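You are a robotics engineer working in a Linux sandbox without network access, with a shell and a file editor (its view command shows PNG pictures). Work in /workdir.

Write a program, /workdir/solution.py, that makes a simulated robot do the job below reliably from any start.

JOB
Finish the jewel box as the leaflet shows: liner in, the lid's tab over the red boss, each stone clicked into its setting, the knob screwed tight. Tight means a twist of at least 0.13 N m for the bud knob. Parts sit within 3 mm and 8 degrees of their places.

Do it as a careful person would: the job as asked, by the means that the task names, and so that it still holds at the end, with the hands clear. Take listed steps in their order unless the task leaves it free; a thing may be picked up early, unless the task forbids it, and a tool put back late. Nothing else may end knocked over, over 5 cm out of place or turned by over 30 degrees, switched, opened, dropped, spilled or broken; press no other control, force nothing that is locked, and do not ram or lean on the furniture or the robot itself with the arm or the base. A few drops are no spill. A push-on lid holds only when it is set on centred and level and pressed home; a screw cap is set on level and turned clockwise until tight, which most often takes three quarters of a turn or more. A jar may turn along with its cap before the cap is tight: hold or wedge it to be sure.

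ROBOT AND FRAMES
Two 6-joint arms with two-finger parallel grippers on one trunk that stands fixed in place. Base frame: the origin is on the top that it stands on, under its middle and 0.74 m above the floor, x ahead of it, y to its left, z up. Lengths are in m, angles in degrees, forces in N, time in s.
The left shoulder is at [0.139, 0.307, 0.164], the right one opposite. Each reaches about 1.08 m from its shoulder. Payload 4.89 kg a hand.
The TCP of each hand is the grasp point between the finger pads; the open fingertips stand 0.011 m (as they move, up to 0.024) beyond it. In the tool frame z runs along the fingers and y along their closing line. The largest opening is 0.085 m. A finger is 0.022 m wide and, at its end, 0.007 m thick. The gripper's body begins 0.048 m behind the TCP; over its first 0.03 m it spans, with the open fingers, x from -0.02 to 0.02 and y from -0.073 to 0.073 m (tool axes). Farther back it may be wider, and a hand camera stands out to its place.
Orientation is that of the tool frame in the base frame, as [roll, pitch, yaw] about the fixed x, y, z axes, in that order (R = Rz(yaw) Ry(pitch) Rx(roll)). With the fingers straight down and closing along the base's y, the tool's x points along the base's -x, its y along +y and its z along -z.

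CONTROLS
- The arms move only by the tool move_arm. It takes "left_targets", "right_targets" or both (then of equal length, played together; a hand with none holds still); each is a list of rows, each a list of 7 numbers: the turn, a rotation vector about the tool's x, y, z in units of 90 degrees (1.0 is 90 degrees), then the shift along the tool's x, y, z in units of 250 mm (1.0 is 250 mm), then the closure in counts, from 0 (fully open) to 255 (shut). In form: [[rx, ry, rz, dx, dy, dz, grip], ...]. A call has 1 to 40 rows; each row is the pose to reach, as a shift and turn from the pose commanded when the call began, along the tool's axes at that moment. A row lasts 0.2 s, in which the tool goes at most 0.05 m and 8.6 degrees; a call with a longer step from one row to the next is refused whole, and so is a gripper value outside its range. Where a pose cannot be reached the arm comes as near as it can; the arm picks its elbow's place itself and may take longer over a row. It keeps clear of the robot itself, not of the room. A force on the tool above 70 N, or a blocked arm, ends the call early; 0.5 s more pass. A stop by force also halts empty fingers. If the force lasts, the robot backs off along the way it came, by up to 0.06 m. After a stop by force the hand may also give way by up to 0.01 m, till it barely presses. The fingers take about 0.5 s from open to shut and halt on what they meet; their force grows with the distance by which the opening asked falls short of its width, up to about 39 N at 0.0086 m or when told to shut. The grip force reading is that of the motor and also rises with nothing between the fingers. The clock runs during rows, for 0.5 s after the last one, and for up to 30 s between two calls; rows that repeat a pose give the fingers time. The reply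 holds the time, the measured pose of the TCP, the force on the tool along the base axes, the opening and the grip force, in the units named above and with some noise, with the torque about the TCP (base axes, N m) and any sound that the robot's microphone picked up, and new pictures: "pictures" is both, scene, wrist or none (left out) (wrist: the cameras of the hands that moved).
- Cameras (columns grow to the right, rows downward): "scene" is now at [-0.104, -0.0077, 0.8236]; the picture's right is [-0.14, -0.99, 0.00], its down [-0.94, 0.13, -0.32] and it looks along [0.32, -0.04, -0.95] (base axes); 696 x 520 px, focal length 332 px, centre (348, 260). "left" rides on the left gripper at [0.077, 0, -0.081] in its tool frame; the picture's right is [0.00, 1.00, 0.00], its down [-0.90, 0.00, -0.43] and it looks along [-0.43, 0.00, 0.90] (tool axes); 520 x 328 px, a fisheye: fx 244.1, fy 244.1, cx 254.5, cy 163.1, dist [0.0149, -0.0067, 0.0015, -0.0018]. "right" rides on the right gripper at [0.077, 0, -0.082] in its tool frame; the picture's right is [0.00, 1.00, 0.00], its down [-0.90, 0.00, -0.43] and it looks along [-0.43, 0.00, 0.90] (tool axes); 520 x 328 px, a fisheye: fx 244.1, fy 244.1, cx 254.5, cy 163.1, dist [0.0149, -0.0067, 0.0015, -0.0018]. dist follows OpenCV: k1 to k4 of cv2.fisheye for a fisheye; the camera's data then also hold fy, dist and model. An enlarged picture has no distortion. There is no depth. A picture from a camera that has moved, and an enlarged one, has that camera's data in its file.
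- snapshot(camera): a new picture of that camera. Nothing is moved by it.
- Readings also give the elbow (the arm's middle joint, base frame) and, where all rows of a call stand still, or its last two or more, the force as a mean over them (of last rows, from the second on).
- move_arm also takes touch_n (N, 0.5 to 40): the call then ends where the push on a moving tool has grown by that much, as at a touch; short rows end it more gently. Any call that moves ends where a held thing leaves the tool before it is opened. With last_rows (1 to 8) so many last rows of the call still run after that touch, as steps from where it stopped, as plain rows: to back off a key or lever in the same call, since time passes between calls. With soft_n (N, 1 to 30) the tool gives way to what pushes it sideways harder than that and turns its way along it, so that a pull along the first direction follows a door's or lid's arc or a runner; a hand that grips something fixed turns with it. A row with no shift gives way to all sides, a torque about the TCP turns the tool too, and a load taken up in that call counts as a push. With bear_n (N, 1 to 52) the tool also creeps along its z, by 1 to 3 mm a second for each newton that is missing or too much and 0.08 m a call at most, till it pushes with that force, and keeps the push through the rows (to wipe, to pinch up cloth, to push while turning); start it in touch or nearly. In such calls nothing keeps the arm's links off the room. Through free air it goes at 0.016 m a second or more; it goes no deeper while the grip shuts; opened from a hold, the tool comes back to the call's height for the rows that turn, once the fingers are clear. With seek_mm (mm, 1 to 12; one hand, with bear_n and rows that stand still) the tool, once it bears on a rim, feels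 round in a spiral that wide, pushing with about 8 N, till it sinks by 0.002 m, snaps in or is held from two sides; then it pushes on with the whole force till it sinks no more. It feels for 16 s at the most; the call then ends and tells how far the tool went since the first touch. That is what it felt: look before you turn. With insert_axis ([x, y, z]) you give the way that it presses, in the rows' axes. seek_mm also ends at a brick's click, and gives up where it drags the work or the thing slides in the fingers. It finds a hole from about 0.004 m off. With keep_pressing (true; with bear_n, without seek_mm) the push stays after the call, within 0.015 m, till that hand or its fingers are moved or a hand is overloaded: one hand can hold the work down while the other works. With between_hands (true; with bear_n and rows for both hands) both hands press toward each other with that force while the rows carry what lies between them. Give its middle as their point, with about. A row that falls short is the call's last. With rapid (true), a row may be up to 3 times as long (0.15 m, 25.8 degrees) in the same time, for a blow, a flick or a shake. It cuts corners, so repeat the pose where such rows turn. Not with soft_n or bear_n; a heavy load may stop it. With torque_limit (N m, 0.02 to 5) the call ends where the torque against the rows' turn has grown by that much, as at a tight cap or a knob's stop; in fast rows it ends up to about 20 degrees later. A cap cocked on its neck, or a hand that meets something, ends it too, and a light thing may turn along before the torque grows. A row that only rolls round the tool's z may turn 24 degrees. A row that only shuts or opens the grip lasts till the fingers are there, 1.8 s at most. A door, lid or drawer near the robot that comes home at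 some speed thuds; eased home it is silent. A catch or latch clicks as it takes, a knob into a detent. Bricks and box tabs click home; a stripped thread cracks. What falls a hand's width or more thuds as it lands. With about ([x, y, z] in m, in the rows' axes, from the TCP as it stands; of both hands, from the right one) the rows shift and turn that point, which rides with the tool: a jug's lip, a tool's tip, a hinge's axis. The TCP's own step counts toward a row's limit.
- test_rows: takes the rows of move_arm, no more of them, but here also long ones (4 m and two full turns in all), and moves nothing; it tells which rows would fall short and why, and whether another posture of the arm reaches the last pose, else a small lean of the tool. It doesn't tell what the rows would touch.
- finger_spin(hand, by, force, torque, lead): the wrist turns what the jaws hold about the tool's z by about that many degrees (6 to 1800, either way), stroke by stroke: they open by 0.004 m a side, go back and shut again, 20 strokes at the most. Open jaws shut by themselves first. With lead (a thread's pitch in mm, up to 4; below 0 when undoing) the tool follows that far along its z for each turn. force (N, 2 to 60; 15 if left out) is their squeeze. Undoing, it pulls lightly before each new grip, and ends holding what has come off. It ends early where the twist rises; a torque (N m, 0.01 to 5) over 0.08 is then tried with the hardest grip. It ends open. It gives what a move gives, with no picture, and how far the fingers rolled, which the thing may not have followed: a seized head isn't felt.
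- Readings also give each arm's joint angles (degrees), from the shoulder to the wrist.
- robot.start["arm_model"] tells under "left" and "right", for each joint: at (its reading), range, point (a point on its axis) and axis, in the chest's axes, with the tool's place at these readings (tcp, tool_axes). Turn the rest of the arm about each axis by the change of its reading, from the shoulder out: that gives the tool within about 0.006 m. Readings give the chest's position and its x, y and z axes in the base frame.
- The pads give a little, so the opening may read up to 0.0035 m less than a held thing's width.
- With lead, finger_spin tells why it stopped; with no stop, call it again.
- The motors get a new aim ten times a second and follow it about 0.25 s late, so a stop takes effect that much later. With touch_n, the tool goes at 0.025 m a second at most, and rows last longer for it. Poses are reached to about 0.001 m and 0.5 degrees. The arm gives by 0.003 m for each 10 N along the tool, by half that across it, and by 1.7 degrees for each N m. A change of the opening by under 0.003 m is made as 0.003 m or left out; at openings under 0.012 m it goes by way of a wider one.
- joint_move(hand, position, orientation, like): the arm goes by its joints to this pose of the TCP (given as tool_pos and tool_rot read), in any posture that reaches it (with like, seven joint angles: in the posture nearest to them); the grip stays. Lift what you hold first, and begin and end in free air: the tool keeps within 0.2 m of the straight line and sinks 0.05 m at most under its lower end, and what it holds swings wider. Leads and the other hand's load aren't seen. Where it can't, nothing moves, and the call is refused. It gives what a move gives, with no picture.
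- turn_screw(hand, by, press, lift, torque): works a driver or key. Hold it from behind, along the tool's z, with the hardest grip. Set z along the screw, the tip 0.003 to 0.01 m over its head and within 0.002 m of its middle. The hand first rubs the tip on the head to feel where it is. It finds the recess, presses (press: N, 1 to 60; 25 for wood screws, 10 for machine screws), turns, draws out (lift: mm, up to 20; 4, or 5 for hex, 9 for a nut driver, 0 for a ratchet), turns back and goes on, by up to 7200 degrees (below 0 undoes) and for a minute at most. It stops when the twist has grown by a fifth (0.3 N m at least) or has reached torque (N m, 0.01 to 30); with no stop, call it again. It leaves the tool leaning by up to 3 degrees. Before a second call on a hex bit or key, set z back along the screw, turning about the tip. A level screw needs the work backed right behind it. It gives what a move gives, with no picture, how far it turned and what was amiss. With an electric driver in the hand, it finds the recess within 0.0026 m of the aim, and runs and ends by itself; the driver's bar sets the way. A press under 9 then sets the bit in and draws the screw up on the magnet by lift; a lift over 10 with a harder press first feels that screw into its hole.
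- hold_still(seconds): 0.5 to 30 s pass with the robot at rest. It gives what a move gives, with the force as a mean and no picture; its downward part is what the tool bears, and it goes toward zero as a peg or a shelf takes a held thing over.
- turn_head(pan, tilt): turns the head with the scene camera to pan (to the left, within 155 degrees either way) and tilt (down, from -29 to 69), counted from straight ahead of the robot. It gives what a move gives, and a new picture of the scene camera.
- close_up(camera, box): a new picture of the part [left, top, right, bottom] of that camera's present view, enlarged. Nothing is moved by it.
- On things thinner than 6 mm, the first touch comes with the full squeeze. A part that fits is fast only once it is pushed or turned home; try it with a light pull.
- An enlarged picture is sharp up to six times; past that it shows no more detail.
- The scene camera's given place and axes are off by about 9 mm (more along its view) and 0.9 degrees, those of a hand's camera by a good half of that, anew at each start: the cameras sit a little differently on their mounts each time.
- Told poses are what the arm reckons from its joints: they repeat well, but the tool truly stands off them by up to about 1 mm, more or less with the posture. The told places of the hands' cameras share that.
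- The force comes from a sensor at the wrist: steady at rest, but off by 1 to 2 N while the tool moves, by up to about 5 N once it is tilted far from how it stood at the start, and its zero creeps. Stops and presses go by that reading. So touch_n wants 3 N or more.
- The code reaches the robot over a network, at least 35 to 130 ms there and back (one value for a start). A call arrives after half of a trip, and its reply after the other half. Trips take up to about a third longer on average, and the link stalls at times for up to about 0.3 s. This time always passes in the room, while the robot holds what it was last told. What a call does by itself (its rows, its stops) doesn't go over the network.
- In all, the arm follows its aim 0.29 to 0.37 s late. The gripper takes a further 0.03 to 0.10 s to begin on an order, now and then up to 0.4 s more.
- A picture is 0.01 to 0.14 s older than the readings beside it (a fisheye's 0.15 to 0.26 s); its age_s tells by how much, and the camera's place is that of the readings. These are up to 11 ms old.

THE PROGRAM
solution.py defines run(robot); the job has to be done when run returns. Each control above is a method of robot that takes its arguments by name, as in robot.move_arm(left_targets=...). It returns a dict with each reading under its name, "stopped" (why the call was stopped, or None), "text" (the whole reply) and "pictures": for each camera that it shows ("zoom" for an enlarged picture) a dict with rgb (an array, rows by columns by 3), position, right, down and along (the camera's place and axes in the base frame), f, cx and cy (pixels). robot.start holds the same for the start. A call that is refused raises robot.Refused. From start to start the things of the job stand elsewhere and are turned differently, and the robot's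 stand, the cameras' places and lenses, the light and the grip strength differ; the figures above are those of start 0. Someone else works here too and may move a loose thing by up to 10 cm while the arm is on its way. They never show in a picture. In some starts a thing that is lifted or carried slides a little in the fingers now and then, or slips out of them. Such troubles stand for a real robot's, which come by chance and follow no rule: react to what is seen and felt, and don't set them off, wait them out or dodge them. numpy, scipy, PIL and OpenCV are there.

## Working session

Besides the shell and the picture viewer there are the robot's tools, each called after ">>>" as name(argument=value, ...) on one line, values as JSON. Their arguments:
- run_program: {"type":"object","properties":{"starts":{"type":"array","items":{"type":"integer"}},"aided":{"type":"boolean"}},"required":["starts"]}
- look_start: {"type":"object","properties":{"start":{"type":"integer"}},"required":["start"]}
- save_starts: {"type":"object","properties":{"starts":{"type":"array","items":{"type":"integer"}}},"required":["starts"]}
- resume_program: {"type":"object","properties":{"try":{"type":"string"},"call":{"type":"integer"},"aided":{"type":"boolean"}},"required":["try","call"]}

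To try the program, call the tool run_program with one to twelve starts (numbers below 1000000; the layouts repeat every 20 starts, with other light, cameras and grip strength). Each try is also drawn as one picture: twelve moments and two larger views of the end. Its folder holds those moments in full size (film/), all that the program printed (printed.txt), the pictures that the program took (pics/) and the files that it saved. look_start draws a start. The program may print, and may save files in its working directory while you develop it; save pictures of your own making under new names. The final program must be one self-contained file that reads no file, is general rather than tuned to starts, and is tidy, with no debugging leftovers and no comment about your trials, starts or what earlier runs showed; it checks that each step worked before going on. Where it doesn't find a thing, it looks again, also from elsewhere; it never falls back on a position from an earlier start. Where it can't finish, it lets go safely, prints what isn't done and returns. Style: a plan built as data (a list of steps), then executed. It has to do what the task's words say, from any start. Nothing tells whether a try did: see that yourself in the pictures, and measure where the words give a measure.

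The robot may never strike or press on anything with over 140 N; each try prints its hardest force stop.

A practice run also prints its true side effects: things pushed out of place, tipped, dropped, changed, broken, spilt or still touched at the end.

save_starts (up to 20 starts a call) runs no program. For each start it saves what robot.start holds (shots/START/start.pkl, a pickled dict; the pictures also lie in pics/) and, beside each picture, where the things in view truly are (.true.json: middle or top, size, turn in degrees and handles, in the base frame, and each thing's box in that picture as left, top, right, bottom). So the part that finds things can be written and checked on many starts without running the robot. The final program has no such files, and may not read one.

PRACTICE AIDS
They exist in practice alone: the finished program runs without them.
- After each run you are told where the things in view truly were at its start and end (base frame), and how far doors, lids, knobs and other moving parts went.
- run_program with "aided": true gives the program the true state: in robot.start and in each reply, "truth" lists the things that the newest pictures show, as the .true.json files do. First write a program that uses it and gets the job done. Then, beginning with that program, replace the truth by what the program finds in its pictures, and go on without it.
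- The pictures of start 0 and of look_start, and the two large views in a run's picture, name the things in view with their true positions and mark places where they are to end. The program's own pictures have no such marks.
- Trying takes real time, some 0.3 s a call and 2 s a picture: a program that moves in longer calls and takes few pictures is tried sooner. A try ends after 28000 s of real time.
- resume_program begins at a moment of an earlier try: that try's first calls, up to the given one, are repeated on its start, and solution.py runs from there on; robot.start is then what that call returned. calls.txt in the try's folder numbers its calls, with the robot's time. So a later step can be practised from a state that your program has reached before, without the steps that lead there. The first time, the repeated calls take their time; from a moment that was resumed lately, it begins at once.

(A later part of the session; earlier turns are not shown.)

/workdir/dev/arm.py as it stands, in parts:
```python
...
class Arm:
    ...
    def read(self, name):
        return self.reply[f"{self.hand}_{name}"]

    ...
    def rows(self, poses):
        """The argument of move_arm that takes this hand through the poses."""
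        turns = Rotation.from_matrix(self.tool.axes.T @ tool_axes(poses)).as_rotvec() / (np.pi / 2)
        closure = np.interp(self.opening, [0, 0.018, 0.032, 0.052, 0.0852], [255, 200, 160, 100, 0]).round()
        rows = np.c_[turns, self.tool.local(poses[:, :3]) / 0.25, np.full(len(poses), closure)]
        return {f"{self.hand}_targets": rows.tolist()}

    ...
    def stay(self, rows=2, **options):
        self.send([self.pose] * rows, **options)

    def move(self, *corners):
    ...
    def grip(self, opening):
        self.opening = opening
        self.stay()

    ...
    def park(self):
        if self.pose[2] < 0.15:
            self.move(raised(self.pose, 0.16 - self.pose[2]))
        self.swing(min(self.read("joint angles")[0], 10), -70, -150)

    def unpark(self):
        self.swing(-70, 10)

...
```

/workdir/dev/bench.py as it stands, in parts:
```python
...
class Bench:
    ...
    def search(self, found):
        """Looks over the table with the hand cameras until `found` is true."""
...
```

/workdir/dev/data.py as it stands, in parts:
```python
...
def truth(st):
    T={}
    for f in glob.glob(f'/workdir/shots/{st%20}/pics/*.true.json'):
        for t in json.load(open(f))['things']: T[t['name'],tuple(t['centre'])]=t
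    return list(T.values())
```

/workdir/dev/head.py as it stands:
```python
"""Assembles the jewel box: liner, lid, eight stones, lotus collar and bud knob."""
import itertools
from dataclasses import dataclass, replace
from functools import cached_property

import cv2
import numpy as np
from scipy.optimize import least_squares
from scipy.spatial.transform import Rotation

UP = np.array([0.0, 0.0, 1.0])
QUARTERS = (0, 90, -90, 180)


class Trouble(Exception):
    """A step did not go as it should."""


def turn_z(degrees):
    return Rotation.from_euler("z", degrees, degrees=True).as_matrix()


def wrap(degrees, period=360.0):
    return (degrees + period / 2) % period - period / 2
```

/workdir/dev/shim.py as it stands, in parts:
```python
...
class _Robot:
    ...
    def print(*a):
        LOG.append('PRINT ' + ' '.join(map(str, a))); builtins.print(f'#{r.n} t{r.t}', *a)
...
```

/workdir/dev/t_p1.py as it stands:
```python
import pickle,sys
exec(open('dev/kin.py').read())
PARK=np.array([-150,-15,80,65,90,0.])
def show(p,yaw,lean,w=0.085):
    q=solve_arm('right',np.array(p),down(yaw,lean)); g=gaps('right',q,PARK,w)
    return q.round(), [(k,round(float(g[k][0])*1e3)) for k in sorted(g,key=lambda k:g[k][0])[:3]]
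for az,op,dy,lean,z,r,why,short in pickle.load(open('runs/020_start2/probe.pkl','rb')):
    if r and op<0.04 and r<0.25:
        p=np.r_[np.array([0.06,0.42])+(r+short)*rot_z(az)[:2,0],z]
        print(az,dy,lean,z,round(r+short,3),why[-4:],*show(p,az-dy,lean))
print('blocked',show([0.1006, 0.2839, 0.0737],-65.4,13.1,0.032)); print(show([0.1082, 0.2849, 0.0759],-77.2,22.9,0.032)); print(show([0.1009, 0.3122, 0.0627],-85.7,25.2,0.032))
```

```bash
cd /workdir; grep -v " test " runs/019_start2/log.txt | cut -c1-200 | sed -n '150,215p'; python3 dev/t_p1.py | cut -c1-200
```

```text
#126 move_ r t163.7 1  [0.0981, 0.2235, 0.0696] [-179.8, 0.4, -23.9] F[-0.4, -0.3, 0.6] M0.0 w0.0316  
#127 move_ r t166.2 9 {'touch_n': 4} [0.0988, 0.2233, 0.0292] [179.9, -0.3, -23.9] F[-0.7, -0.1, 0.7] M0.01 w0.0316  
#128 move_ r t167.4 2  [0.0989, 0.2233, 0.0292] [179.9, -0.3, -23.9] F[-0.7, 0.0, 0.8] M0.02 w0.018  
#129 move_ r t168.6 2  [0.0989, 0.2232, 0.0292] [179.9, -0.3, -23.9] F[-0.6, 0.0, 0.9] M0.01 w0.018  
#130 picture
   truth in hand [-1.3 -0.4 22.2] yaw 156.0 tilt 0
< pick True <turquoise [-1.0, 0.3, 29.2] y-91.2 c0.85>
> put_in turquoise stone(0.045, 0.045, 0.009)
> measure_host 
#132 move_ r t171.1 7  [0.0961, -0.0005, 0.1238] [-179.7, -0.4, 0.0] F[-0.3, -0.1, 0.3] M0.02 w0.018  
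#133 move_ r t172.3 2  [0.0963, -0.0005, 0.1237] [-179.8, -0.4, 0.0] F[-0.2, -0.1, 0.4] M0.01 w0.018  
#134 picture
   truth in hand [-1.5 -0.4 21.7] yaw 180.0 tilt 0
< measure_host  <lid [130.6, 0.4, 34.0] y0.2 c0.78>
> check_load 
< check_load  <turquoise [-0.8, 0.4, 29.2] y-89.4 c0.82>
> go_over_seat turquoise stone(0.045, 0.045, 0.009)
#136 move_ r t174.2 4  [0.1762, 0.0468, 0.0957] [179.9, -0.2, 1.1] F[-1.1, -0.8, 0.7] M0.03 w0.018  
< go_over_seat [0.176, 0.046, 0.0722, 0.8039, -0.2906] 
#137 move_ r t175.3 2  [0.1757, 0.0455, 0.0806] [179.9, -0.2, 0.6] F[-0.8, 0.7, 0.2] M0.01 w0.018  
#138 move_ r t176.5 2  [0.1755, 0.0455, 0.0801] [179.9, -0.2, 0.6] F[-0.2, 0.7, 0.3] M0.01 w0.018  
#139 move_ r t177.7 2  [0.1765, 0.0464, 0.0803] [179.9, -0.2, 1.1] F[-0.9, -0.1, 1.0] M0.02 w0.018  
#140 move_ r t178.9 2  [0.1763, 0.0464, 0.0799] [179.9, -0.2, 1.1] F[-0.4, 0.0, 0.7] M0.02 w0.018  
#141 move_ r t180.3 3 {'touch_n': 3} [0.1758, 0.0458, 0.0745] [-179.6, -0.3, 0.6] F[0.1, -0.4, 2.4] M0.02 w0.018 stopped in row 3 (right hand): the force on the tool changed by as much as was asked; t
#142 move_ r t182.1 5 {'bear_n': 20} [0.176, 0.0456, 0.0731] [179.8, -0.2, 0.6] F[-3.2, -5.5, 20.0] M0.0 w0.018  {'heard': 'snap'}
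#143 move_ r t183.7 2  [0.1763, 0.0457, 0.0671] [179.9, -0.2, 0.6] F[-0.2, -0.1, 2.7] M0.03 w0.0279  
#144 move_ r t184.9 2  [0.1759, 0.0451, 0.1164] [-180.0, -0.3, 0.6] F[-0.6, -0.2, -0.3] M0.0 w0.0279  
< put_in  
> measure_host 
#146 move_ r t186.4 3  [0.0974, 0.0003, 0.1242] [180.0, -0.4, 0.5] F[-0.3, 0.2, 0.0] M0.01 w0.0853  
#147 move_ r t187.6 2  [0.0973, 0.0008, 0.1242] [-180.0, -0.3, 0.5] F[-0.1, 0.2, -0.2] M0.01 w0.0853  
#148 picture
< measure_host  <lid [131.0, 0.6, 34.0] y0.3 c0.82>
< do  
> do turquoise stone(0.045, -0.045, 0.009)
> pick <turquoise [151.1, 203.9, -0.0] y16.2 c0.78>
#150 move_ r t189.9 6  [0.1518, 0.204, 0.0699] [179.8, 0.1, 15.7] F[0.0, -0.4, -0.5] M0.01 w0.0316  
#151 move_ r t191.1 2  [0.1518, 0.2036, 0.0698] [-179.6, -0.1, 15.7] F[-0.2, -0.8, -0.4] M0.0 w0.0316  
#152 picture
#154 move_ r t192.4 1  [0.1511, 0.205, 0.0699] [-180.0, 0.1, 16.2] F[0.0, -1.1, 0.2] M0.01 w0.0316  
#155 move_ r t195.0 9 {'touch_n': 4} [0.1506, 0.2055, 0.029] [-180.0, 0.1, 16.2] F[-0.5, -0.1, 0.7] M0.01 w0.0316  
#156 move_ r t196.4 2  [0.1506, 0.2054, 0.0289] [180.0, 0.1, 16.7] F[-0.4, -0.4, 1.1] M0.0 w0.018  
#157 move_ r t197.6 2  [0.1506, 0.2054, 0.0289] [180.0, 0.1, 16.7] F[-0.7, -0.1, 1.3] M0.01 w0.018  
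#158 picture
   truth in hand [-0.4 -0.7 21.9] yaw 107.0 tilt 0
< pick True <turquoise [0.2, 0.1, 28.9] y0.3 c0.83>
> put_in turquoise stone(0.045, -0.045, 0.009)
> measure_host 
#160 move_ r t200.0 7  [0.0968, 0.0006, 0.1245] [-180.0, 0.2, 0.3] F[-0.5, -0.4, 0.6] M0.01 w0.018  
#161 move_ r t201.2 2  [0.097, 0.0011, 0.1246] [-180.0, 0.2, 0.3] F[-0.5, -0.2, 0.5] M0.0 w0.018  
#162 picture
   truth in hand [ 0.1  0.1 21.6] yaw 90.0 tilt 0
< measure_host  <lid [131.1, 0.7, 34.0] y0.2 c0.73>
> check_load 
< check_load  <turquoise [0.4, 0.4, 28.9] y-0.3 c0.77>
> go_over_seat turquoise stone(0.045, -0.045, 0.009)
#164 move_ r t203.1 4  [0.1759, -0.0449, 0.0967] [-180.0, 0.0, -0.2] F[-0.6, 0.1, 0.4] M0.01 w0.018  
< go_over_seat [0.1759, -0.0436, 0.0719, -0.0621, 0.1] 
#165 move_ r t204.3 2  [0.1761, -0.0431, 0.0798] [-180.0, 0.0, -0.2] F[-1.0, 0.3, 0.5] M0.01 w0.018  
#166 move_ r t205.5 2  [0.1761, -0.0438, 0.08] [-180.0, 0.0, -0.2] F[-0.6, 0.4, 0.4] M0.01 w0.018  
#167 move_ r t206.9 3 {'touch_n': 3} [0.1753, -0.0439, 0.0749] [-180.0, 0.0, -0.2] F[0.1, -0.5, -0.1] M0.01 w0.018 stopped in row 3 (right hand): the force on the tool changed by as much as was asked;
#168 move_ r t208.6 5 {'bear_n': 20} [0.1754, -0.0442, 0.0731] [179.7, 0.0, -0.1] F[-3.8, -8.9, 20.9] M0.04 w0.018  {'heard': 'snap'}
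#169 move_ r t210.2 2  [0.1754, -0.0435, 0.0673] [-179.8, -0.1, -0.1] F[0.0, 0.1, 4.5] M0.0 w0.0279  
#170 move_ r t211.4 2  [0.1761, -0.0432, 0.1164] [-179.8, 0.2, -0.1] F[0.1, 0.0, 0.3] M-0.01 w0.0279  
< put_in  
> measure_host 
-90 0 0 0.025 0.132  arm [ 79.  40.  85. 125.  90. -11.] [(('wrist3', 'o_column'), 32), (('wrist3', 'o_shoulder'), 32), (('wrist2', 'o_column'), 48)]
-90 0 0 0.045 0.132  arm [ 79.  38.  84. 122.  90. -11.] [(('wrist3', 'o_column'), 32), (('wrist3', 'o_shoulder'), 32), (('knuckles', 'o_column'), 50)]
-90 0 0 0.07 0.131  arm [ 79.  37.  83. 119.  90. -11.] [(('wrist3', 'o_column'), 31), (('wrist3', 'o_shoulder'), 32), (('knuckles', 'o_column'), 49)]
-90 0 0 0.11 0.12  arm [ 79.  36.  78. 114.  90. -11.] [(('wrist3', 'o_column'), 25), (('wrist3', 'o_shoulder'), 32), (('knuckles', 'o_column'), 38)]
-90 0 0 0.16 0.088  arm [ 80.  38.  67. 104.  90. -10.] [(('knuckles', 'o_column'), 15), (('wrist3', 'o_column'), 23), (('knuckles', 'o_shoulder'), 25)]
-90 0 15 0.025 0.105  arm [ 79.  39.  92. 146.  87. -11.] [(('finger2', 'o_foot'), 24), (('finger1', 'o_foot'), 24), (('wrist3', 'o_column'), 33)]
-90 0 15 0.045 0.109  arm [ 78.  37.  93. 144.  87. -11.] [(('finger1', 'o_foot'), 30), (('finger2', 'o_foot'), 30), (('wrist3', 'o_column'), 37)]
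-90 0 15 0.07 0.109  arm [ 78.  35.  92. 141.  87. -11.] [(('wrist3', 'o_column'), 37), (('wrist3', 'o_shoulder'), 38), (('finger1', 'o_foot'), 38)]
-90 0 15 0.11 0.093  arm [ 79.  34.  87. 135.  87. -11.] [(('wrist3', 'o_column'), 26), (('knuckles', 'o_column'), 28), (('knuckles', 'o_shoulder'), 28)]
-90 0 25 0.025 0.231 body [ 75.  28. 122. 174.  84. -14.] [(('wrist2', 'mast'), -7), (('wrist1', 'mast'), 0), (('camera', 'plinth'), 30)]
-90 0 25 0.045 0.209 body [ 75.  27. 118. 169.  84. -13.] [(('wrist2', 'mast'), -5), (('wrist1', 'mast'), 8), (('camera', 'neck'), 53)]
-90 0 25 0.07 0.11 body [ 78.  34.  99. 158.  85. -11.] [(('finger1', 'o_foot'), 39), (('finger2', 'o_foot'), 39), (('finger1', 'o_column'), 44)]
-90 0 35 0.025 0.226 body [ 74.  31. 126. 191.  81. -14.] [(('wrist2', 'mast'), -6), (('wrist1', 'mast'), -2), (('wrist2', 'neck'), 12)]
-90 0 35 0.045 0.214 body [ 74.  29. 124. 187.  81. -13.] [(('wrist2', 'mast'), -6), (('wrist1', 'mast'), -1), (('wrist2', 'neck'), 26)]
-90 0 35 0.07 0.19 body [ 75.  28. 119. 181.  81. -13.] [(('wrist2', 'mast'), -6), (('wrist1', 'mast'), 5), (('wrist2', 'neck'), 46)]
-90 0 45 0.025 0.226 body [ 72.  36. 129. 209.  78. -13.] [(('wrist2', 'neck'), -4), (('wrist2', 'mast'), -2), (('wrist1', 'neck'), -1)]
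-90 0 45 0.045 0.21 body [ 73.  34. 127. 204.  78. -12.] [(('wrist2', 'mast'), -5), (('wrist2', 'neck'), -3), (('wrist1', 'mast'), -1)]
-90 0 45 0.07 0.196 body [ 74.  31. 125. 199.  78. -12.] [(('wrist2', 'mast'), -6), (('wrist1', 'mast'), -1), (('wrist2', 'neck'), 11)]
-90 0 45 0.11 0.166 body [ 75.  28. 119. 191.  79. -11.] [(('wrist2', 'mast'), -4), (('wrist1', 'mast'), 8), (('wrist2', 'neck'), 44)]
-90 0 60 0.025 0.24 body [ 70.  47. 132. 238.  73. -10.] [(('wrist3', 'neck'), -7), (('wrist2', 'neck'), -2), (('wrist2', 'plinth'), -1)]
-90 0 60 0.045 0.232 body [ 70.  44. 132. 234.  73. -10.] [(('wrist2', 'neck'), -2), (('wrist2', 'plinth'), 1), (('wrist1', 'plinth'), 5)]
-90 0 60 0.07 0.215 body [ 71.  40. 130. 228.  74. -10.] [(('wrist2', 'neck'), -6), (('wrist1', 'neck'), -3), (('wrist2', 'plinth'), 0)]
-90 0 60 0.11 0.196 body [ 72.  34. 128. 220.  75.  -9.] [(('wrist2', 'neck'), -2), (('wrist2', 'mast'), 2), (('wrist1', 'mast'), 6)]
-90 0 60 0.16 0.152 body [ 74.  30. 120. 209.  76.  -8.] [(('wrist2', 'mast'), -3), (('wrist1', 'mast'), 8), (('wrist2', 'neck'), 27)]
-90 45 0 0.025 0.156 body [ 79.  37.  90. 127.  90.  34.] [(('finger2', 'o_foot'), 40), (('knuckles', 'o_column'), 43), (('knuckles', 'o_foot'), 49)]
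-90 45 0 0.045 0.147 body [ 79.  37.  87. 124.  90.  34.] [(('finger2', 'o_foot'), 34), (('knuckles', 'o_column'), 35), (('finger2', 'o_column'), 44)]
-90 45 0 0.07 0.144 body [ 79.  35.  85. 121.  90.  34.] [(('knuckles', 'o_column'), 32), (('knuckles', 'o_shoulder'), 36), (('finger2', 'o_foot'), 38)]
-90 45 0 0.11 0.127  arm [ 79.  35.  79. 114.  90.  34.] [(('knuckles', 'o_column'), 16), (('knuckles', 'o_shoulder'), 17), (('finger2', 'o_column'), 25)]
-90 45 0 0.16 0.116  arm [ 79.  34.  73. 107.  90.  34.] [(('knuckles', 'o_column'), 15), (('finger2', 'o_column'), 16), (('finger2', 'o_shoulder'), 17)]
-90 90 0 0.025 0.175 body [ 78.  35.  93. 129.  90.  78.] [(('finger2', 'o_foot'), 41), (('knuckles', 'o_column'), 42), (('knuckles', 'o_foot'), 48)]
-90 90 0 0.045 0.165 body [ 79.  35.  91. 125.  90.  79.] [(('knuckles', 'o_column'), 32), (('finger2', 'o_foot'), 34), (('finger2', 'o_column'), 41)]
-90 90 0 0.07 0.156 body [ 79.  34.  88. 122.  90.  79.] [(('knuckles', 'o_column'), 23), (('knuckles', 'o_shoulder'), 27), (('finger2', 'o_column'), 32)]
-90 90 0 0.11 0.152  arm [ 79.  32.  85. 116.  90.  79.] [(('knuckles', 'o_column'), 19), (('knuckles', 'o_shoulder'), 20), (('finger2', 'o_column'), 28)]
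-90 90 0 0.16 0.139  arm [ 79.  31.  78. 109.  90.  79.] [(('knuckles', 'o_column'), 15), (('finger2', 'o_column'), 18), (('finger2', 'o_shoulder'), 20)]
-45 0 0 0.025 0.133  arm [ 73.  45.  75. 120.  90. -62.] [(('wrist3', 'o_column'), 33), (('wrist3', 'o_shoulder'), 33), (('elbow', 'mast'), 49)]
-45 0 0 0.045 0.133  arm [ 73.  44.  74. 118.  90. -62.] [(('wrist3', 'o_shoulder'), 33), (('wrist3', 'o_column'), 33), (('knuckles', 'o_column'), 51)]
-45 0 0 0.07 0.133  arm [ 73.  42.  73. 115.  90. -62.] [(('wrist3', 'o_column'), 33), (('wrist3', 'o_shoulder'), 34), (('knuckles', 'o_column'), 51)]
-45 0 0 0.11 0.131  arm [ 73.  40.  70. 110.  90. -62.] [(('wrist3', 'o_column'), 36), (('wrist3', 'o_shoulder'), 42), (('knuckles', 'o_column'), 49)]
-45 0 0 0.16 0.103  arm [ 75.  41.  62. 103.  90. -60.] [(('knuckles', 'o_column'), 29), (('wrist3', 'o_column'), 34), (('knuckles', 'o_shoulder'), 38)]
-45 0 15 0.025 0.11 body [ 70.  44.  81. 131.  76. -64.] [(('finger2', 'o_foot'), 29), (('finger1', 'o_foot'), 29), (('wrist3', 'o_column'), 38)]
-45 0 15 0.045 0.115 body [ 69.  42.  81. 129.  76. -65.] [(('finger2', 'o_foot'), 36), (('finger1', 'o_foot'), 36), (('wrist3', 'o_column'), 43)]
-45 0 15 0.07 0.117 body [ 69.  40.  80. 126.  76. -65.] [(('finger2', 'o_foot'), 45), (('finger1', 'o_foot'), 45), (('wrist3', 'o_column'), 45)]
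-45 0 15 0.11 0.105  arm [ 70.  38.  77. 121.  76. -64.] [(('wrist3', 'o_column'), 37), (('knuckles', 'o_column'), 40), (('finger1', 'o_column'), 40)]
-45 0 15 0.16 0.093  arm [ 71.  37.  71. 115.  77. -63.] [(('finger1', 'o_shoulder'), 27), (('finger1', 'o_column'), 29), (('finger2', 'o_column'), 29)]
-45 0 25 0.025 0.109 body [ 67.  43.  86. 139.  67. -66.] [(('finger1', 'o_foot'), 27), (('finger2', 'o_foot'), 27), (('finger1', 'o_column'), 43)]
-45 0 25 0.045 0.118 body [ 66.  41.  86. 137.  67. -67.] [(('finger1', 'o_foot'), 38), (('finger2', 'o_foot'), 38), (('finger1', 'o_column'), 51)]
-45 0 25 0.07 0.12 body [ 66.  39.  86. 134.  67. -67.] [(('finger2', 'o_foot'), 47), (('finger1', 'o_foot'), 47), (('finger2', 'o_column'), 53)]
-45 0 25 0.11 0.088  arm [ 68.  38.  80. 129.  67. -64.] [(('finger1', 'o_column'), 24), (('finger2', 'o_column'), 24), (('knuckles', 'o_column'), 33)]
-45 0 25 0.16 0.096  arm [ 68.  35.  78. 123.  67. -65.] [(('finger1', 'o_shoulder'), 30), (('finger1', 'o_column'), 31), (('finger2', 'o_column'), 31)]
-45 0 35 0.025 0.108 body [ 64.  44.  90. 147.  57. -67.] [(('finger2', 'o_foot'), 25), (('finger1', 'o_foot'), 25), (('finger2', 'o_column'), 41)]
-45 0 35 0.045 0.122 body [ 63.  41.  91. 144.  57. -68.] [(('finger2', 'o_foot'), 41), (('finger1', 'o_foot'), 41), (('finger2', 'o_column'), 54)]
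-45 0 35 0.07 0.122 body [ 63.  39.  90. 141.  57. -68.] [(('finger2', 'o_foot'), 48), (('finger1', 'o_foot'), 48), (('finger2', 'o_column'), 54)]
-45 0 35 0.16 0.099  arm [ 65.  34.  84. 131.  57. -66.] [(('finger1', 'o_shoulder'), 32), (('finger1', 'o_column'), 33), (('finger2', 'o_column'), 33)]
-45 0 45 0.025 0.108 body [ 61.  45.  93. 154.  47. -67.] [(('finger2', 'o_foot'), 25), (('finger1', 'o_foot'), 25), (('finger2', 'o_column'), 41)]
-45 0 45 0.045 0.124 body [ 60.  42.  94. 152.  47. -69.] [(('finger1', 'o_foot'), 42), (('finger2', 'o_foot'), 42), (('finger1', 'o_column'), 55)]
-45 0 45 0.07 0.124 body [ 60.  40.  94. 149.  47. -69.] [(('finger1', 'o_foot'), 50), (('finger2', 'o_foot'), 50), (('finger1', 'o_column'), 55)]
-45 0 45 0.11 0.085  arm [ 63.  39.  89. 146.  48. -65.] [(('finger2', 'o_column'), 20), (('finger1', 'o_column'), 20), (('finger1', 'o_shoulder'), 34)]
-45 0 45 0.16 0.101  arm [ 62.  34.  89. 139.  47. -67.] [(('finger1', 'o_shoulder'), 33), (('finger1', 'o_column'), 34), (('finger2', 'o_column'), 34)]
-45 0 60 0.025 0.109 body [ 58.  51.  95. 167.  32. -65.] [(('finger1', 'o_foot'), 25), (('finger2', 'o_foot'), 25), (('finger1', 'o_column'), 41)]
-45 0 60 0.045 0.125 body [ 57.  47.  97. 164.  32. -68.] [(('finger1', 'o_foot'), 43), (('finger2', 'o_foot'), 43), (('finger1', 'o_column'), 56)]
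-45 0 60 0.07 0.125 body [ 57.  45.  97. 161.  32. -68.] [(('finger1', 'o_foot'), 50), (('finger2', 'o_foot'), 50), (('finger1', 'o_column'), 56)]
-45 0 60 0.11 0.089  arm [ 60.  43.  94. 160.  33. -62.] [(('finger2', 'o_column'), 23), (('finger1', 'o_column'), 23), (('finger1', 'o_shoulder'), 36)]
-45 0 60 0.16 0.102  arm [ 59.  37.  94. 154.  33. -64.] [(('finger1', 'o_shoulder'), 33), (('finger2', 'o_column'), 34), (('finger1', 'o_column'), 34)]
-45 45 0 0.025 0.148 body [ 72.  44.  77. 121.  90. -18.] [(('finger2', 'o_foot'), 32), (('knuckles', 'o_column'), 36), (('knuckles', 'o_foot'), 42)]
-45 45 0 0.045 0.146 body [ 72.  43.  76. 119.  90. -18.] [(('finger2', 'o_foot'), 33), (('knuckles', 'o_column'), 34), (('finger2', 'o_column'), 43)]
-45 45 0 0.07 0.134 body [ 72.  42.  73. 115.  90. -18.] [(('knuckles', 'o_column'), 23), (('knuckles', 'o_shoulder'), 26), (('finger2', 'o_foot'), 30)]
-45 45 0 0.11 0.127  arm [ 73.  40.  70. 110.  90. -17.] [(('knuckles', 'o_column'), 16), (('knuckles', 'o_shoulder'), 17), (('finger2', 'o_column'), 25)]
-45 45 0 0.16 0.113  arm [ 74.  40.  64. 103.  90. -16.] [(('knuckles', 'o_column'), 12), (('finger2', 'o_column'), 13), (('finger2', 'o_shoulder'), 14)]
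-45 45 25 0.025 0.133 body [ 70.  40.  96. 160.  82. -18.] [(('finger2', 'o_foot'), 16), (('finger2', 'o_column'), 31), (('knuckles', 'o_column'), 47)]
-45 45 25 0.045 0.138 body [ 69.  38.  96. 158.  81. -19.] [(('finger2', 'o_foot'), 23), (('finger2', 'o_column'), 36), (('knuckles', 'o_column'), 52)]
-45 45 25 0.07 0.139 body [ 69.  36.  96. 155.  81. -19.] [(('finger2', 'o_foot'), 33), (('finger2', 'o_column'), 37), (('knuckles', 'o_column'), 52)]
-45 45 25 0.11 0.106  arm [ 72.  35.  90. 149.  82. -16.] [(('finger2', 'o_column'), 6), (('finger2', 'o_shoulder'), 22), (('knuckles', 'o_column'), 23)]
-45 45 25 0.16 0.114  arm [ 71.  30.  89. 143.  82. -17.] [(('finger2', 'o_column'), 13), (('finger2', 'o_shoulder'), 14), (('knuckles', 'o_column'), 35)]
-45 45 45 0.025 0.129 body [ 68.  45. 105. 193.  74. -16.] [(('finger2', 'o_foot'), 11), (('finger2', 'o_column'), 26), (('knuckles', 'o_foot'), 56)]
-45 45 45 0.045 0.141 body [ 67.  42. 107. 191.  74. -17.] [(('finger2', 'o_foot'), 25), (('finger2', 'o_column'), 38), (('knuckles', 'o_column'), 72)]
-45 45 45 0.07 0.142 body [ 67.  39. 107. 188.  74. -17.] [(('finger2', 'o_foot'), 35), (('finger2', 'o_column'), 39), (('knuckles', 'o_column'), 73)]
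-45 45 45 0.11 0.103  arm [ 70.  36. 102. 182.  76. -14.] [(('finger2', 'o_column'), 2), (('finger2', 'o_shoulder'), 21), (('finger2', 'o_foot'), 30)]
-45 45 45 0.16 0.117  arm [ 69.  31. 102. 176.  75. -15.] [(('finger2', 'o_column'), 15), (('finger2', 'o_shoulder'), 15), (('knuckles', 'o_column'), 52)]
-45 90 0 0.025 0.165 body [ 70.  43.  79. 122.  90.  25.] [(('finger2', 'o_foot'), 31), (('knuckles', 'o_column'), 32), (('knuckles', 'o_foot'), 39)]
-45 90 0 0.045 0.16 body [ 71.  42.  78. 120.  90.  26.] [(('knuckles', 'o_column'), 27), (('finger2', 'o_foot'), 29), (('finger2', 'o_column'), 36)]
-45 90 0 0.07 0.148  arm [ 72.  41.  75. 116.  90.  27.] [(('knuckles', 'o_column'), 15), (('knuckles', 'o_shoulder'), 20), (('finger2', 'o_column'), 24)]
-45 90 0 0.11 0.146  arm [ 72.  39.  72. 111.  90.  27.] [(('knuckles', 'o_column'), 13), (('knuckles', 'o_shoulder'), 14), (('finger2', 'o_column'), 22)]
-45 90 0 0.16 0.135  arm [ 72.  38.  67. 105.  90.  27.] [(('knuckles', 'o_column'), 12), (('finger2', 'o_column'), 14), (('finger2', 'o_shoulder'), 16)]
blocked (array([ 73.,  32.,  94., 136.,  81., -41.]), [(('finger1', 'o_foot'), 61), (('finger2', 'o_foot'), 66), (('finger1', 'o_column'), 67)])
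(array([ 71.,  31., 101., 152.,  78., -30.]), [(('finger2', 'o_foot'), 63), (('finger1', 'o_foot'), 67), (('finger2', 'o_column'), 67)])
(array([ 73.,  35.,  99., 158.,  81., -19.]), [(('finger2', 'o_foot'), 29), (('finger2', 'o_column'), 36), (('finger1', 'o_foot'), 39)])
```

View /workdir/runs/019_start2/film.png

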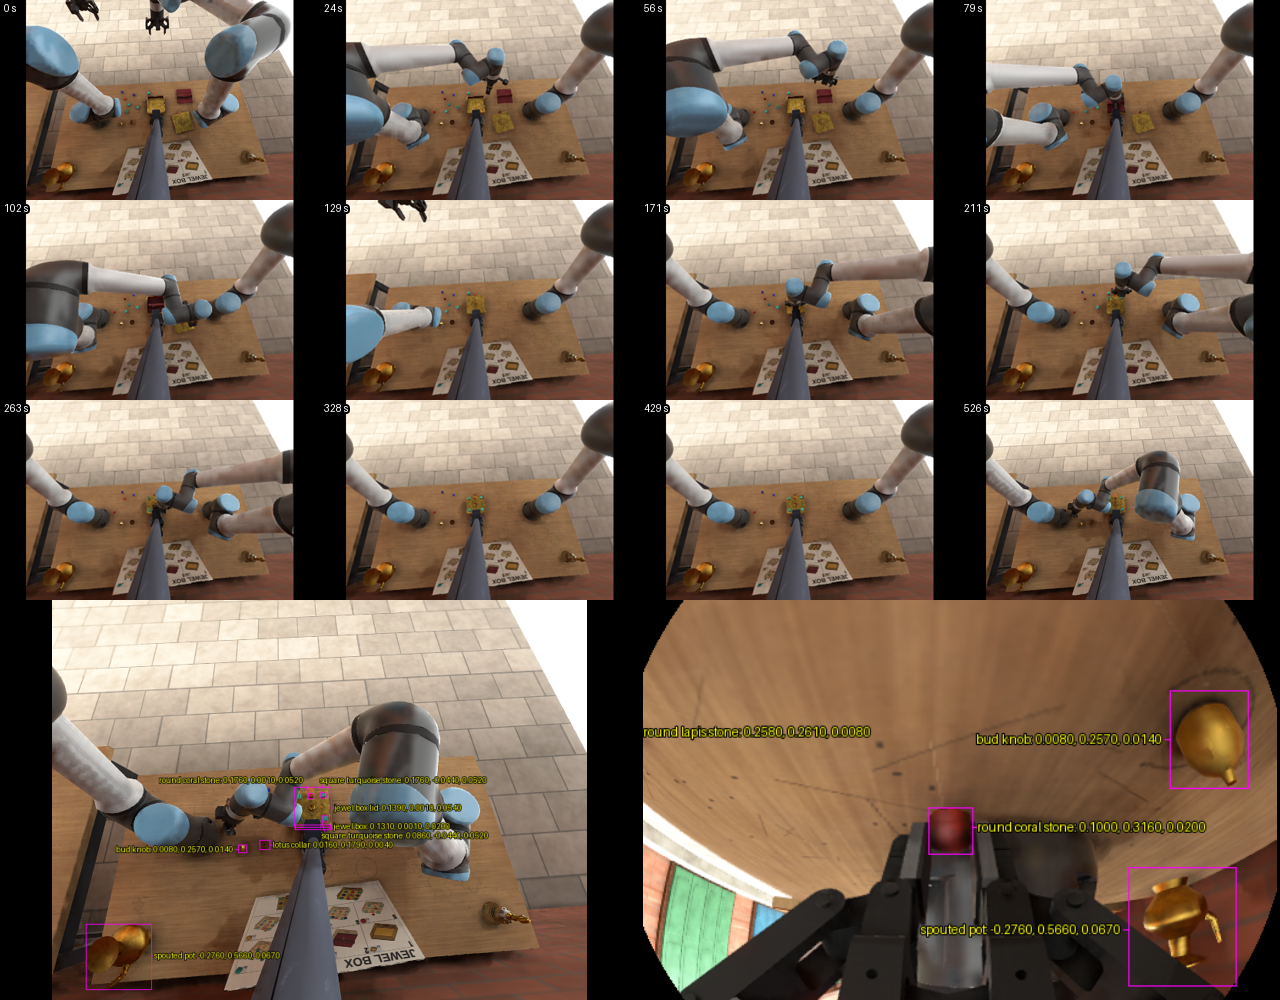

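```bash
cd /workdir; python3 - <<'E'
L=open('runs/019_start2/log.txt').read().split('\n')
i=[k for k,l in enumerate(L) if l.startswith('> do coral')][1]
nt=0; last=''
for l in L[i:]:
    if ' test ' in l: nt+=1; last=l; continue
    if nt: print('   ',nt,'x',last[:210]); nt=0
    if 'joint' in l[:14]: continue
    print(l[:330])
E
```

```text
> do coral stone(-0.045, 0, 0.009)
> pick <coral [100.9, 315.0, -0.0] y52.7 c1.00>
#266 move_ r t318.2 15  [0.1082, 0.2849, 0.0759] [179.9, 22.9, -77.2] F[0.8, -2.3, 1.1] M0.01 w0.0316 stopped in row 15 (right hand): the arm was blocked (arm near the robot's body); the commanded pose is now the measured one {'stops so far': 2}
! pick: the hand met something
PRINT coral stone: the hand met something
> recover 
#267 move_ r t319.4 2  [0.1081, 0.2846, 0.076] [179.9, 22.8, -77.3] F[0.7, -2.4, 1.1] M0.01 w0.0422  {'stops so far': 2}
> survey 
#268 move_ r t320.8 3  [0.1078, 0.2844, 0.1602] [179.9, 22.8, -77.3] F[-0.1, -1.4, 1.5] M-0.03 w0.0422  {'stops so far': 2}
#272 picture
#273 picture
< survey  <lid [131.9, 0.6, 34.0] y-0.3 c0.74> <turquoise [177.1, 45.3, 43.0] y-0.3 c0.00> <turquoise [176.6, -44.6, 43.0] y-0.3 c0.00> <turquoise [87.1, 45.8, 43.0] y-0.3 c0.00> <turquoise [86.6, -44.2, 43.0] y-0.3 c0.00> <coral [176.9, 0.4, 43.0] y-0.3 c0.00> <lotus [16.5, 177.9, -0.0] y75.1 c0.81> <bud [9.3, 255.7, 0.0] y93.4
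< recover  
> pick <coral [100.9, 315.1, -0.0] y52.6 c0.97>
    24 x #299 test right hand would fall short: row 20, 21, 22 (row 20: the arm would meet the robot's body; short by 0.017 m and 0.0 degrees; another posture of the arm reaches the last pose)
#301 move_ r t342.3 19  [0.0989, 0.3062, 0.0714] [179.8, 35.0, -82.6] F[0.9, -2.7, 1.7] M0.04 w0.0316  {'stops so far': 2}
! pick: the arm fell short
PRINT coral stone: the arm fell short
> recover 
#302 move_ r t343.5 2  [0.0991, 0.3063, 0.0713] [179.8, 35.1, -82.6] F[1.0, -2.9, 1.7] M0.05 w0.0422  {'stops so far': 2}
> survey 
#303 move_ r t344.8 3  [0.0991, 0.3063, 0.1604] [179.8, 35.1, -82.6] F[0.4, -2.9, 1.1] M-0.01 w0.0422  {'stops so far': 2}
#307 picture
#308 picture
< survey  <lid [131.9, 0.6, 34.0] y-0.3 c0.74> <turquoise [177.1, 45.3, 43.0] y-0.3 c0.00> <turquoise [176.6, -44.6, 43.0] y-0.3 c0.00> <turquoise [87.1, 45.8, 43.0] y-0.3 c0.00> <turquoise [86.6, -44.2, 43.0] y-0.3 c0.00> <coral [176.9, 0.4, 43.0] y-0.3 c0.00> <lotus [16.4, 178.0, 0.0] y46.6 c0.81> <bud [9.3, 255.8, -0.0] y76.3
< recover  
> pick <coral [101.0, 315.1, -0.0] y52.1 c1.00>
    15 x #325 test right hand would fall short: row 19, 20, 21 (row 19: the arm would meet the robot's body; short by 0.004 m and 0.0 degrees; no clear posture reaches the last pose from here)
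#327 move_ r t365.3 19  [0.1001, 0.3112, 0.072] [179.8, 24.9, -82.9] F[1.0, -2.7, 1.5] M0.04 w0.0316  {'stops so far': 2}
#328 move_ r t366.5 2  [0.1005, 0.3114, 0.0721] [-179.8, 25.1, -82.7] F[0.7, -2.6, 1.0] M0.03 w0.0316  {'stops so far': 2}
#329 picture
    12 x #341 test right hand would fall short: row 7, 8, 9 (row 7: the arm would meet the robot's body; short by 0.004 m and 0.0 degrees; no clear posture reaches the last pose from here)
#343 move_ r t369.8 3  [0.1055, 0.305, 0.067] [-179.8, 45.0, -71.8] F[1.9, -3.5, 2.3] M0.06 w0.0316  {'stops so far': 2}
#344 move_ r t371.0 2  [0.105, 0.3051, 0.0666] [179.7, 45.2, -71.9] F[2.5, -3.4, 2.0] M0.11 w0.0316  {'stops so far': 2}
#345 picture
    30 x #375 test right hand would fall short: row 6, 7 (row 6: the arm would meet the robot's body; short by 0.023 m and 0.0 degrees; another posture of the arm reaches the last pose)
#377 move_ r t377.0 4  [0.1005, 0.312, 0.0693] [-180.0, 25.2, -85.7] F[-0.3, -2.1, 1.4] M-0.02 w0.0316  {'stops so far': 2}
#378 move_ r t378.2 2  [0.1009, 0.3118, 0.0697] [-179.9, 25.2, -85.7] F[0.1, -2.1, 1.7] M0.0 w0.0316  {'stops so far': 2}
#379 picture
    27 x #406 test right hand would fall short: row 26, 27, 28 (row 26: the arm would meet the robot's body; short by 0.016 m and 0.0 degrees; another posture of the arm reaches the last pose)
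#408 move_ r t383.2 1  [0.1009, 0.3118, 0.0697] [-179.9, 25.2, -85.7] F[0.1, -2.4, 1.6] M0.0 w0.0316  {'stops so far': 2}
#409 move_ r t384.5 9 {'touch_n': 4} [0.1009, 0.3122, 0.0627] [-179.9, 25.2, -85.7] F[-0.1, -1.7, 1.5] M0.0 w0.0316  {'right hand out of reach, approached as far as the arm can': "row 3 (row 3: the arm would meet the robot's body; short by 0.007 m and 0.0 degrees)", 'stops so far': 2}
#410 move_ r t385.7 2  [0.1001, 0.311, 0.0627] [179.7, 24.8, -86.0] F[-1.1, -7.0, 3.0] M0.04 w0.0  {'stops so far': 2}
! pick: the fingers did not get the coral stone
PRINT coral stone: the fingers did not get the coral stone
> recover 
#411 move_ r t387.3 2  [0.1002, 0.3111, 0.0627] [179.8, 25.2, -86.0] F[0.3, -3.9, 1.2] M0.03 w0.0099  {'stops so far': 2}
> survey 
#412 move_ r t388.7 3  [0.1004, 0.3118, 0.16] [-179.7, 25.0, -85.7] F[0.2, -2.2, 1.6] M-0.02 w0.0099  {'stops so far': 2}
#416 picture
#417 picture
< survey  <lid [131.9, 0.6, 34.0] y-0.3 c0.74> <turquoise [177.1, 45.3, 43.0] y-0.3 c0.00> <turquoise [176.6, -44.6, 43.0] y-0.3 c0.00> <turquoise [87.1, 45.8, 43.0] y-0.3 c0.00> <turquoise [86.6, -44.2, 43.0] y-0.3 c0.00> <coral [176.9, 0.4, 43.0] y-0.3 c0.00> <lotus [16.4, 178.0, 0.0] y75.4 c0.84> <bud [9.3, 255.8, -0.0] y75.1
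< recover  
> pick <coral [100.9, 315.1, -0.0] y52.6 c0.99>
    141 x #560 test right hand would fall short: row 19, 20, 21, 22 (row 19: the arm would meet the robot's body; short by 0.003 m and 0.0 degrees; no clear posture reaches the last pose from here)
! pick: no hand can get there
PRINT coral stone: no hand can get there
> recover 
#561 move_ r t423.0 2  [0.3762, -0.2282, 0.4976] [179.6, 0.2, -170.0] F[-0.4, -0.7, 0.6] M-0.02 w0.0201  {'stops so far': 2}
> survey 
#565 picture
#566 picture
< survey  <lid [131.9, 0.6, 34.0] y-0.3 c0.74> <turquoise [177.1, 45.3, 43.0] y-0.3 c0.00> <turquoise [176.6, -44.6, 43.0] y-0.3 c0.00> <turquoise [87.1, 45.8, 43.0] y-0.3 c0.00> <turquoise [86.6, -44.2, 43.0] y-0.3 c0.00> <coral [176.9, 0.4, 43.0] y-0.3 c0.00> <lotus [16.3, 178.0, 0.0] y49.5 c0.83> <bud [9.3, 255.8, -0.0] y98.0
< recover  
> pick <coral [100.9, 315.0, -0.0] y52.8 c1.00>
    30 x #598 test right hand would fall short: row 20, 21 (row 20: the arm would meet the robot's body; short by 0.026 m and 0.0 degrees; no clear posture reaches the last pose from here)
#600 move_ r t443.7 19  [0.1025, 0.3024, 0.0682] [-179.8, 45.0, -82.1] F[1.1, -4.4, 2.9] M0.05 w0.032  {'stops so far': 2}
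#601 move_ r t444.9 2  [0.103, 0.3025, 0.0678] [-179.9, 45.2, -82.1] F[1.4, -4.4, 2.9] M0.08 w0.032  {'stops so far': 2}
#602 picture
    99 x #701 test right hand would fall short: row 22, 23, 24, 25 (row 22: the arm would meet the robot's body; short by 0.004 m and 4.0 degrees; no clear posture reaches the last pose from here; it does with the tool 
! pick: no hand can get there
PRINT coral stone: no hand can get there
> recover 
#702 move_ r t460.2 2  [0.1031, 0.3033, 0.068] [179.4, 45.3, -82.6] F[1.3, -4.3, 2.8] M0.06 w0.0422  {'stops so far': 2}
> survey 
#703 move_ r t461.6 3  [0.1033, 0.3033, 0.1597] [-179.9, 45.1, -82.2] F[1.5, -4.1, 2.3] M0.05 w0.0422  {'stops so far': 2}
#707 picture
#708 picture
< survey  <lid [131.9, 0.6, 34.0] y-0.3 c0.74> <turquoise [177.1, 45.3, 43.0] y-0.3 c0.00> <turquoise [176.6, -44.6, 43.0] y-0.3 c0.00> <turquoise [87.1, 45.8, 43.0] y-0.3 c0.00> <turquoise [86.6, -44.2, 43.0] y-0.3 c0.00> <coral [176.9, 0.4, 43.0] y-0.3 c0.00> <lotus [16.4, 178.0, -0.0] y74.7 c0.80> <bud [9.2, 255.7, -0.0] y76.
< recover  
> pick <coral [100.9, 315.0, -0.0] y52.3 c1.00>
    9 x #719 test right hand would fall short: row 20, 21 (row 20: the arm would meet the robot's body; short by 0.02 m and 0.0 degrees; another posture of the arm reaches the last pose)
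#721 move_ r t481.5 19  [0.0977, 0.3134, 0.0716] [179.8, 15.0, -82.6] F[-0.1, -2.3, 1.0] M-0.02 w0.032  {'stops so far': 2}
#722 move_ r t482.7 2  [0.0982, 0.3134, 0.0714] [179.7, 15.2, -82.6] F[0.1, -2.2, 1.2] M-0.01 w0.032  {'stops so far': 2}
#723 picture
    13 x #736 test right hand would fall short: row 2, 3 (row 2: the arm would meet the robot's body; short by 0.002 m and 5.0 degrees; another posture of the arm reaches the last pose)
#738 move_ r t486.8 6  [0.1047, 0.3043, 0.0663] [-179.5, 44.7, -72.7] F[1.6, -4.2, 3.3] M0.0 w0.032  {'stops so far': 2}
#739 move_ r t488.0 2  [0.105, 0.3044, 0.0661] [179.8, 44.9, -72.7] F[1.4, -3.9, 3.7] M-0.01 w0.032  {'stops so far': 2}
#740 picture
    33 x #773 test right hand would fall short: row 7, 8 (row 7: the arm would meet the robot's body; short by 0.021 m and 0.0 degrees; another posture of the arm reaches the last pose)
#775 move_ r t494.3 3  [0.1011, 0.3076, 0.0684] [179.9, 34.9, -86.2] F[0.6, -2.7, 1.7] M0.0 w0.032  {'stops so far': 2}
#776 move_ r t496.9 9 {'touch_n': 4} [0.1011, 0.3083, 0.0284] [180.0, 35.0, -85.6] F[0.1, -3.0, 1.8] M-0.01 w0.032  {'stops so far': 2}
#777 move_ r t498.3 2  [0.101, 0.3083, 0.0284] [179.9, 35.0, -85.6] F[0.3, -2.8, 2.3] M0.01 w0.018  {'stops so far': 2}
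#778 move_ r t499.5 2  [0.101, 0.3083, 0.0284] [179.9, 35.0, -85.6] F[0.2, -3.0, 2.1] M0.0 w0.018  {'stops so far': 2}
#779 picture
   truth in hand [ 4.5  0.3 21.7] yaw 128.0 tilt 0
< pick False <coral [9.0, -0.3, 28.3] y-131.5 c0.76>
> set_down 
    180 x #959 test right hand would fall short: row 1, 2, 3, 4 (row 1: the arm would meet the robot's body; short by 0.017 m and 0.0 degrees; another posture of the arm reaches the last pose)
! set_down: no hand can get there
PRINT coral stone: no hand can get there
! do: gave up
PRINT Stopped: gave up. Not done: coral stone, lapis stone, lapis stone, lotus collar, bud knob
#960 move_ r t525.8 4  [0.1011, 0.3082, 0.0406] [179.9, 34.9, -85.6] F[0.4, -2.2, 1.7] M0.01 w0.018  {'right hand out of reach, approached as far as the arm can': "row 1 (row 1: the arm would meet the robot's body; short by 0.021 m and 0.0 degrees)", 'stops so far': 2}
Traceback (most recent call last):
  File "solution.py", line 1007, in run
    try: _run(r)
         ~~~~^^^
  File "solution.py", line 940, in run
    bench.use(None)
    ~~~~~~~~~^^^^^^
  File "solution.py", line 688, in use
    self.arm.park()
    ~~~~~~~~~~~~~^^
  File "solution.py", line 593, in park
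    self.move(raised(self.pose, 0.16 - self.pose[2]))
    ~~~~~~~~~^^^^^^^^^^^^^^^^^^^^^^^^^^^^^^^^^^^^^^^^
  File "solution.py", line 540, in move
    raise Trouble("the arm fell short")
<run_path>.Trouble: the arm fell short
```

```bash
cd /workdir; python3 - <<'E'
import sys; sys.path.insert(0,'dev')
from data import *
for st in range(20):
    T=truth(st); o=[]
    for t in T:
        c=np.array(t['centre'][:2])
        if t['name'] in('spouted pot',) or c[0]<-0.15: continue
        r=np.linalg.norm(c-[0.06,0.42]); r0=np.linalg.norm(c); r2=np.linalg.norm(c-[0.06,-0.42])
        nm=t['name'].split()[-2] if 'stone' in t['name'] else t['name'].split()[-1]
        if r<0.15: o.append(f"{nm} L{r:.3f}@{np.degrees(np.arctan2(c[1]-0.42,c[0]-0.06)):.0f}")
        if r0<0.16 and nm!='box': o.append(f"{nm} M{r0:.3f}@{np.degrees(np.arctan2(c[1],c[0])):.0f}")
        if r2<0.22: o.append(f"{nm} R{r2:.3f}")
    print(st,len(T),o)
E
cat > dev/p1.py <<'E'
import re,pickle
def run(robot):
    R,L=Arm(robot,'right'),Arm(robot,'left')
    R.park(); L.park(); R.unpark()
    out=[]
    for base,az in (((0.06,0.42),-60),((0.06,0.42),-110),((0,0),60)):
      base=np.array(base)
      d=turn_z(az)[:2,0]
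      try: R.move(np.r_[base+0.25*d,0.2,az,0])
      except Trouble: pass
      for op in (0.018,0.032,0.048):
        R.grip(op); R.stay(4)
        for dy,leans in ((0,(0,10,15,20)),(30,(0,15)),(60,(0,)),(90,(0,))):
          for lean in leans:
            for z in (0.028,0.04,0.055,0.07,0.09):
                if op>0.04 and z in(0.04,0.09): continue
                rs=np.r_[0.25,0.25,np.linspace(0.175,0.082,32)]
                poses=np.array([np.r_[base+r*d,z,az-dy,lean] for r in rs]); poses[0,2]=0.2
                t=robot.test_rows(**R.rows(poses))['text']
                m=re.search(r'\(row (\d+): ([^;]*); short by ([\d.]+)',t)
                out.append((az,op,dy,lean,z,rs[int(m[1])-1] if m else 0,m[2][-12:] if m else '',float(m[3]) if m else 0))
    pickle.dump(out,open('probe.pkl','wb'))
E
cat dev/head.py dev/cam.py dev/shapes.py dev/vis.py dev/geo.py dev/arm.py dev/p1.py > solution.py
```

```text
0 13 ['liner R0.213', 'lid R0.177', 'collar M0.150@97', 'turquoise M0.138@45', 'turquoise L0.118@-73', 'lapis L0.126@-38']
1 13 ['collar M0.103@114', 'lapis L0.112@-24']
2 11 []
3 12 ['lid R0.182', 'collar M0.092@37']
4 11 ['lid R0.157', 'collar M0.149@22', 'knob M0.130@100']
5 13 ['knob L0.128@-100']
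6 12 ['lid R0.155', 'collar M0.114@47', 'turquoise M0.148@85', 'lapis L0.145@-72']
7 12 ['lid R0.186', 'turquoise M0.121@59', 'knob L0.139@-121']
8 12 ['lid R0.166', 'collar M0.114@111', 'turquoise M0.101@71', 'coral M0.154@30']
9 13 ['lid M0.146@-77', 'turquoise L0.130@-92', 'knob L0.146@-136']
10 13 ['liner R0.215', 'lid R0.194', 'collar M0.136@47', 'turquoise L0.135@-70']
11 12 ['liner R0.187', 'lid R0.145', 'collar M0.152@68']
12 12 ['lid R0.168', 'collar M0.129@47', 'turquoise M0.079@71', 'coral M0.145@76']
13 12 ['lid R0.176', 'turquoise M0.129@43', 'knob M0.097@97']
14 13 ['lid M0.153@-84', 'turquoise M0.138@88', 'lapis L0.137@-36', 'lapis L0.111@-60', 'knob L0.133@-128']
15 11 ['lid R0.173', 'collar M0.127@106', 'turquoise M0.124@84']
16 13 ['lid R0.200', 'collar M0.121@83', 'turquoise M0.130@55', 'turquoise M0.113@32', 'turquoise M0.157@31', 'lapis L0.130@-44']
17 12 ['coral L0.144@-78']
18 12 ['collar L0.124@-78', 'lapis L0.148@-23']
19 12 ['lid R0.214', 'collar M0.159@70', 'turquoise M0.150@27']
```

>>> run_program(starts=[2], aided=true)

```text
start 2: the program ran to its end; ended at 98 s after 341 calls; force stops 0; side effects: none; picture: runs/021_start2/film.png
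truly, at the start (base frame, m): velvet liner middle [0.194, -0.228, 0.013], turned 89.0 degrees; jewel box lid middle [0.0, -0.184, 0.02], turned 101.0 degrees; lotus collar middle [0.016, 0.179, 0.004], turned 93.0 degrees; square turquoise stone middle [0.235, 0.052, 0.007], turned 101.0 degrees; square turquoise stone middle [0.124, 0.14, 0.007], turned 132.0 degrees; square turquoise stone middle [0.15, 0.205, 0.007], turned 106.0 degrees; square turquoise stone middle [0.097, 0.223, 0.007], turned 156.0 degrees; round coral stone middle [0.2, 0.239, 0.008], turned 41.0 degrees; round lapis stone middle [0.226, 0.168, 0.008], turned 81.0 degrees; round lapis stone middle [0.258, 0.261, 0.008], turned 70.0 degrees; bud knob middle [0.008, 0.257, 0.014], turned 53.0 degrees
truly, at the end (base frame, m): velvet liner middle [0.194, -0.228, 0.013], turned 89.0 degrees; jewel box lid middle [0.0, -0.184, 0.02], turned 101.0 degrees; lotus collar middle [0.016, 0.179, 0.004], turned 93.0 degrees; square turquoise stone middle [0.235, 0.052, 0.007], turned 101.0 degrees; square turquoise stone middle [0.124, 0.14, 0.007], turned 132.0 degrees; square turquoise stone middle [0.15, 0.205, 0.007], turned 106.0 degrees; square turquoise stone middle [0.097, 0.223, 0.007], turned 156.0 degrees; round coral stone middle [0.2, 0.239, 0.008], turned 41.0 degrees; round coral stone middle [0.1, 0.317, 0.008], turned 128.0 degrees; round lapis stone middle [0.226, 0.168, 0.008], turned 81.0 degrees; round lapis stone middle [0.258, 0.261, 0.008], turned 70.0 degrees; bud knob middle [0.008, 0.257, 0.014], turned 53.0 degrees; jewel box middle [0.131, 0.0, 0.02], turned 90.0 degrees; leaflet middle [-0.243, -0.011, 0.133], turned 94.0 degrees
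```

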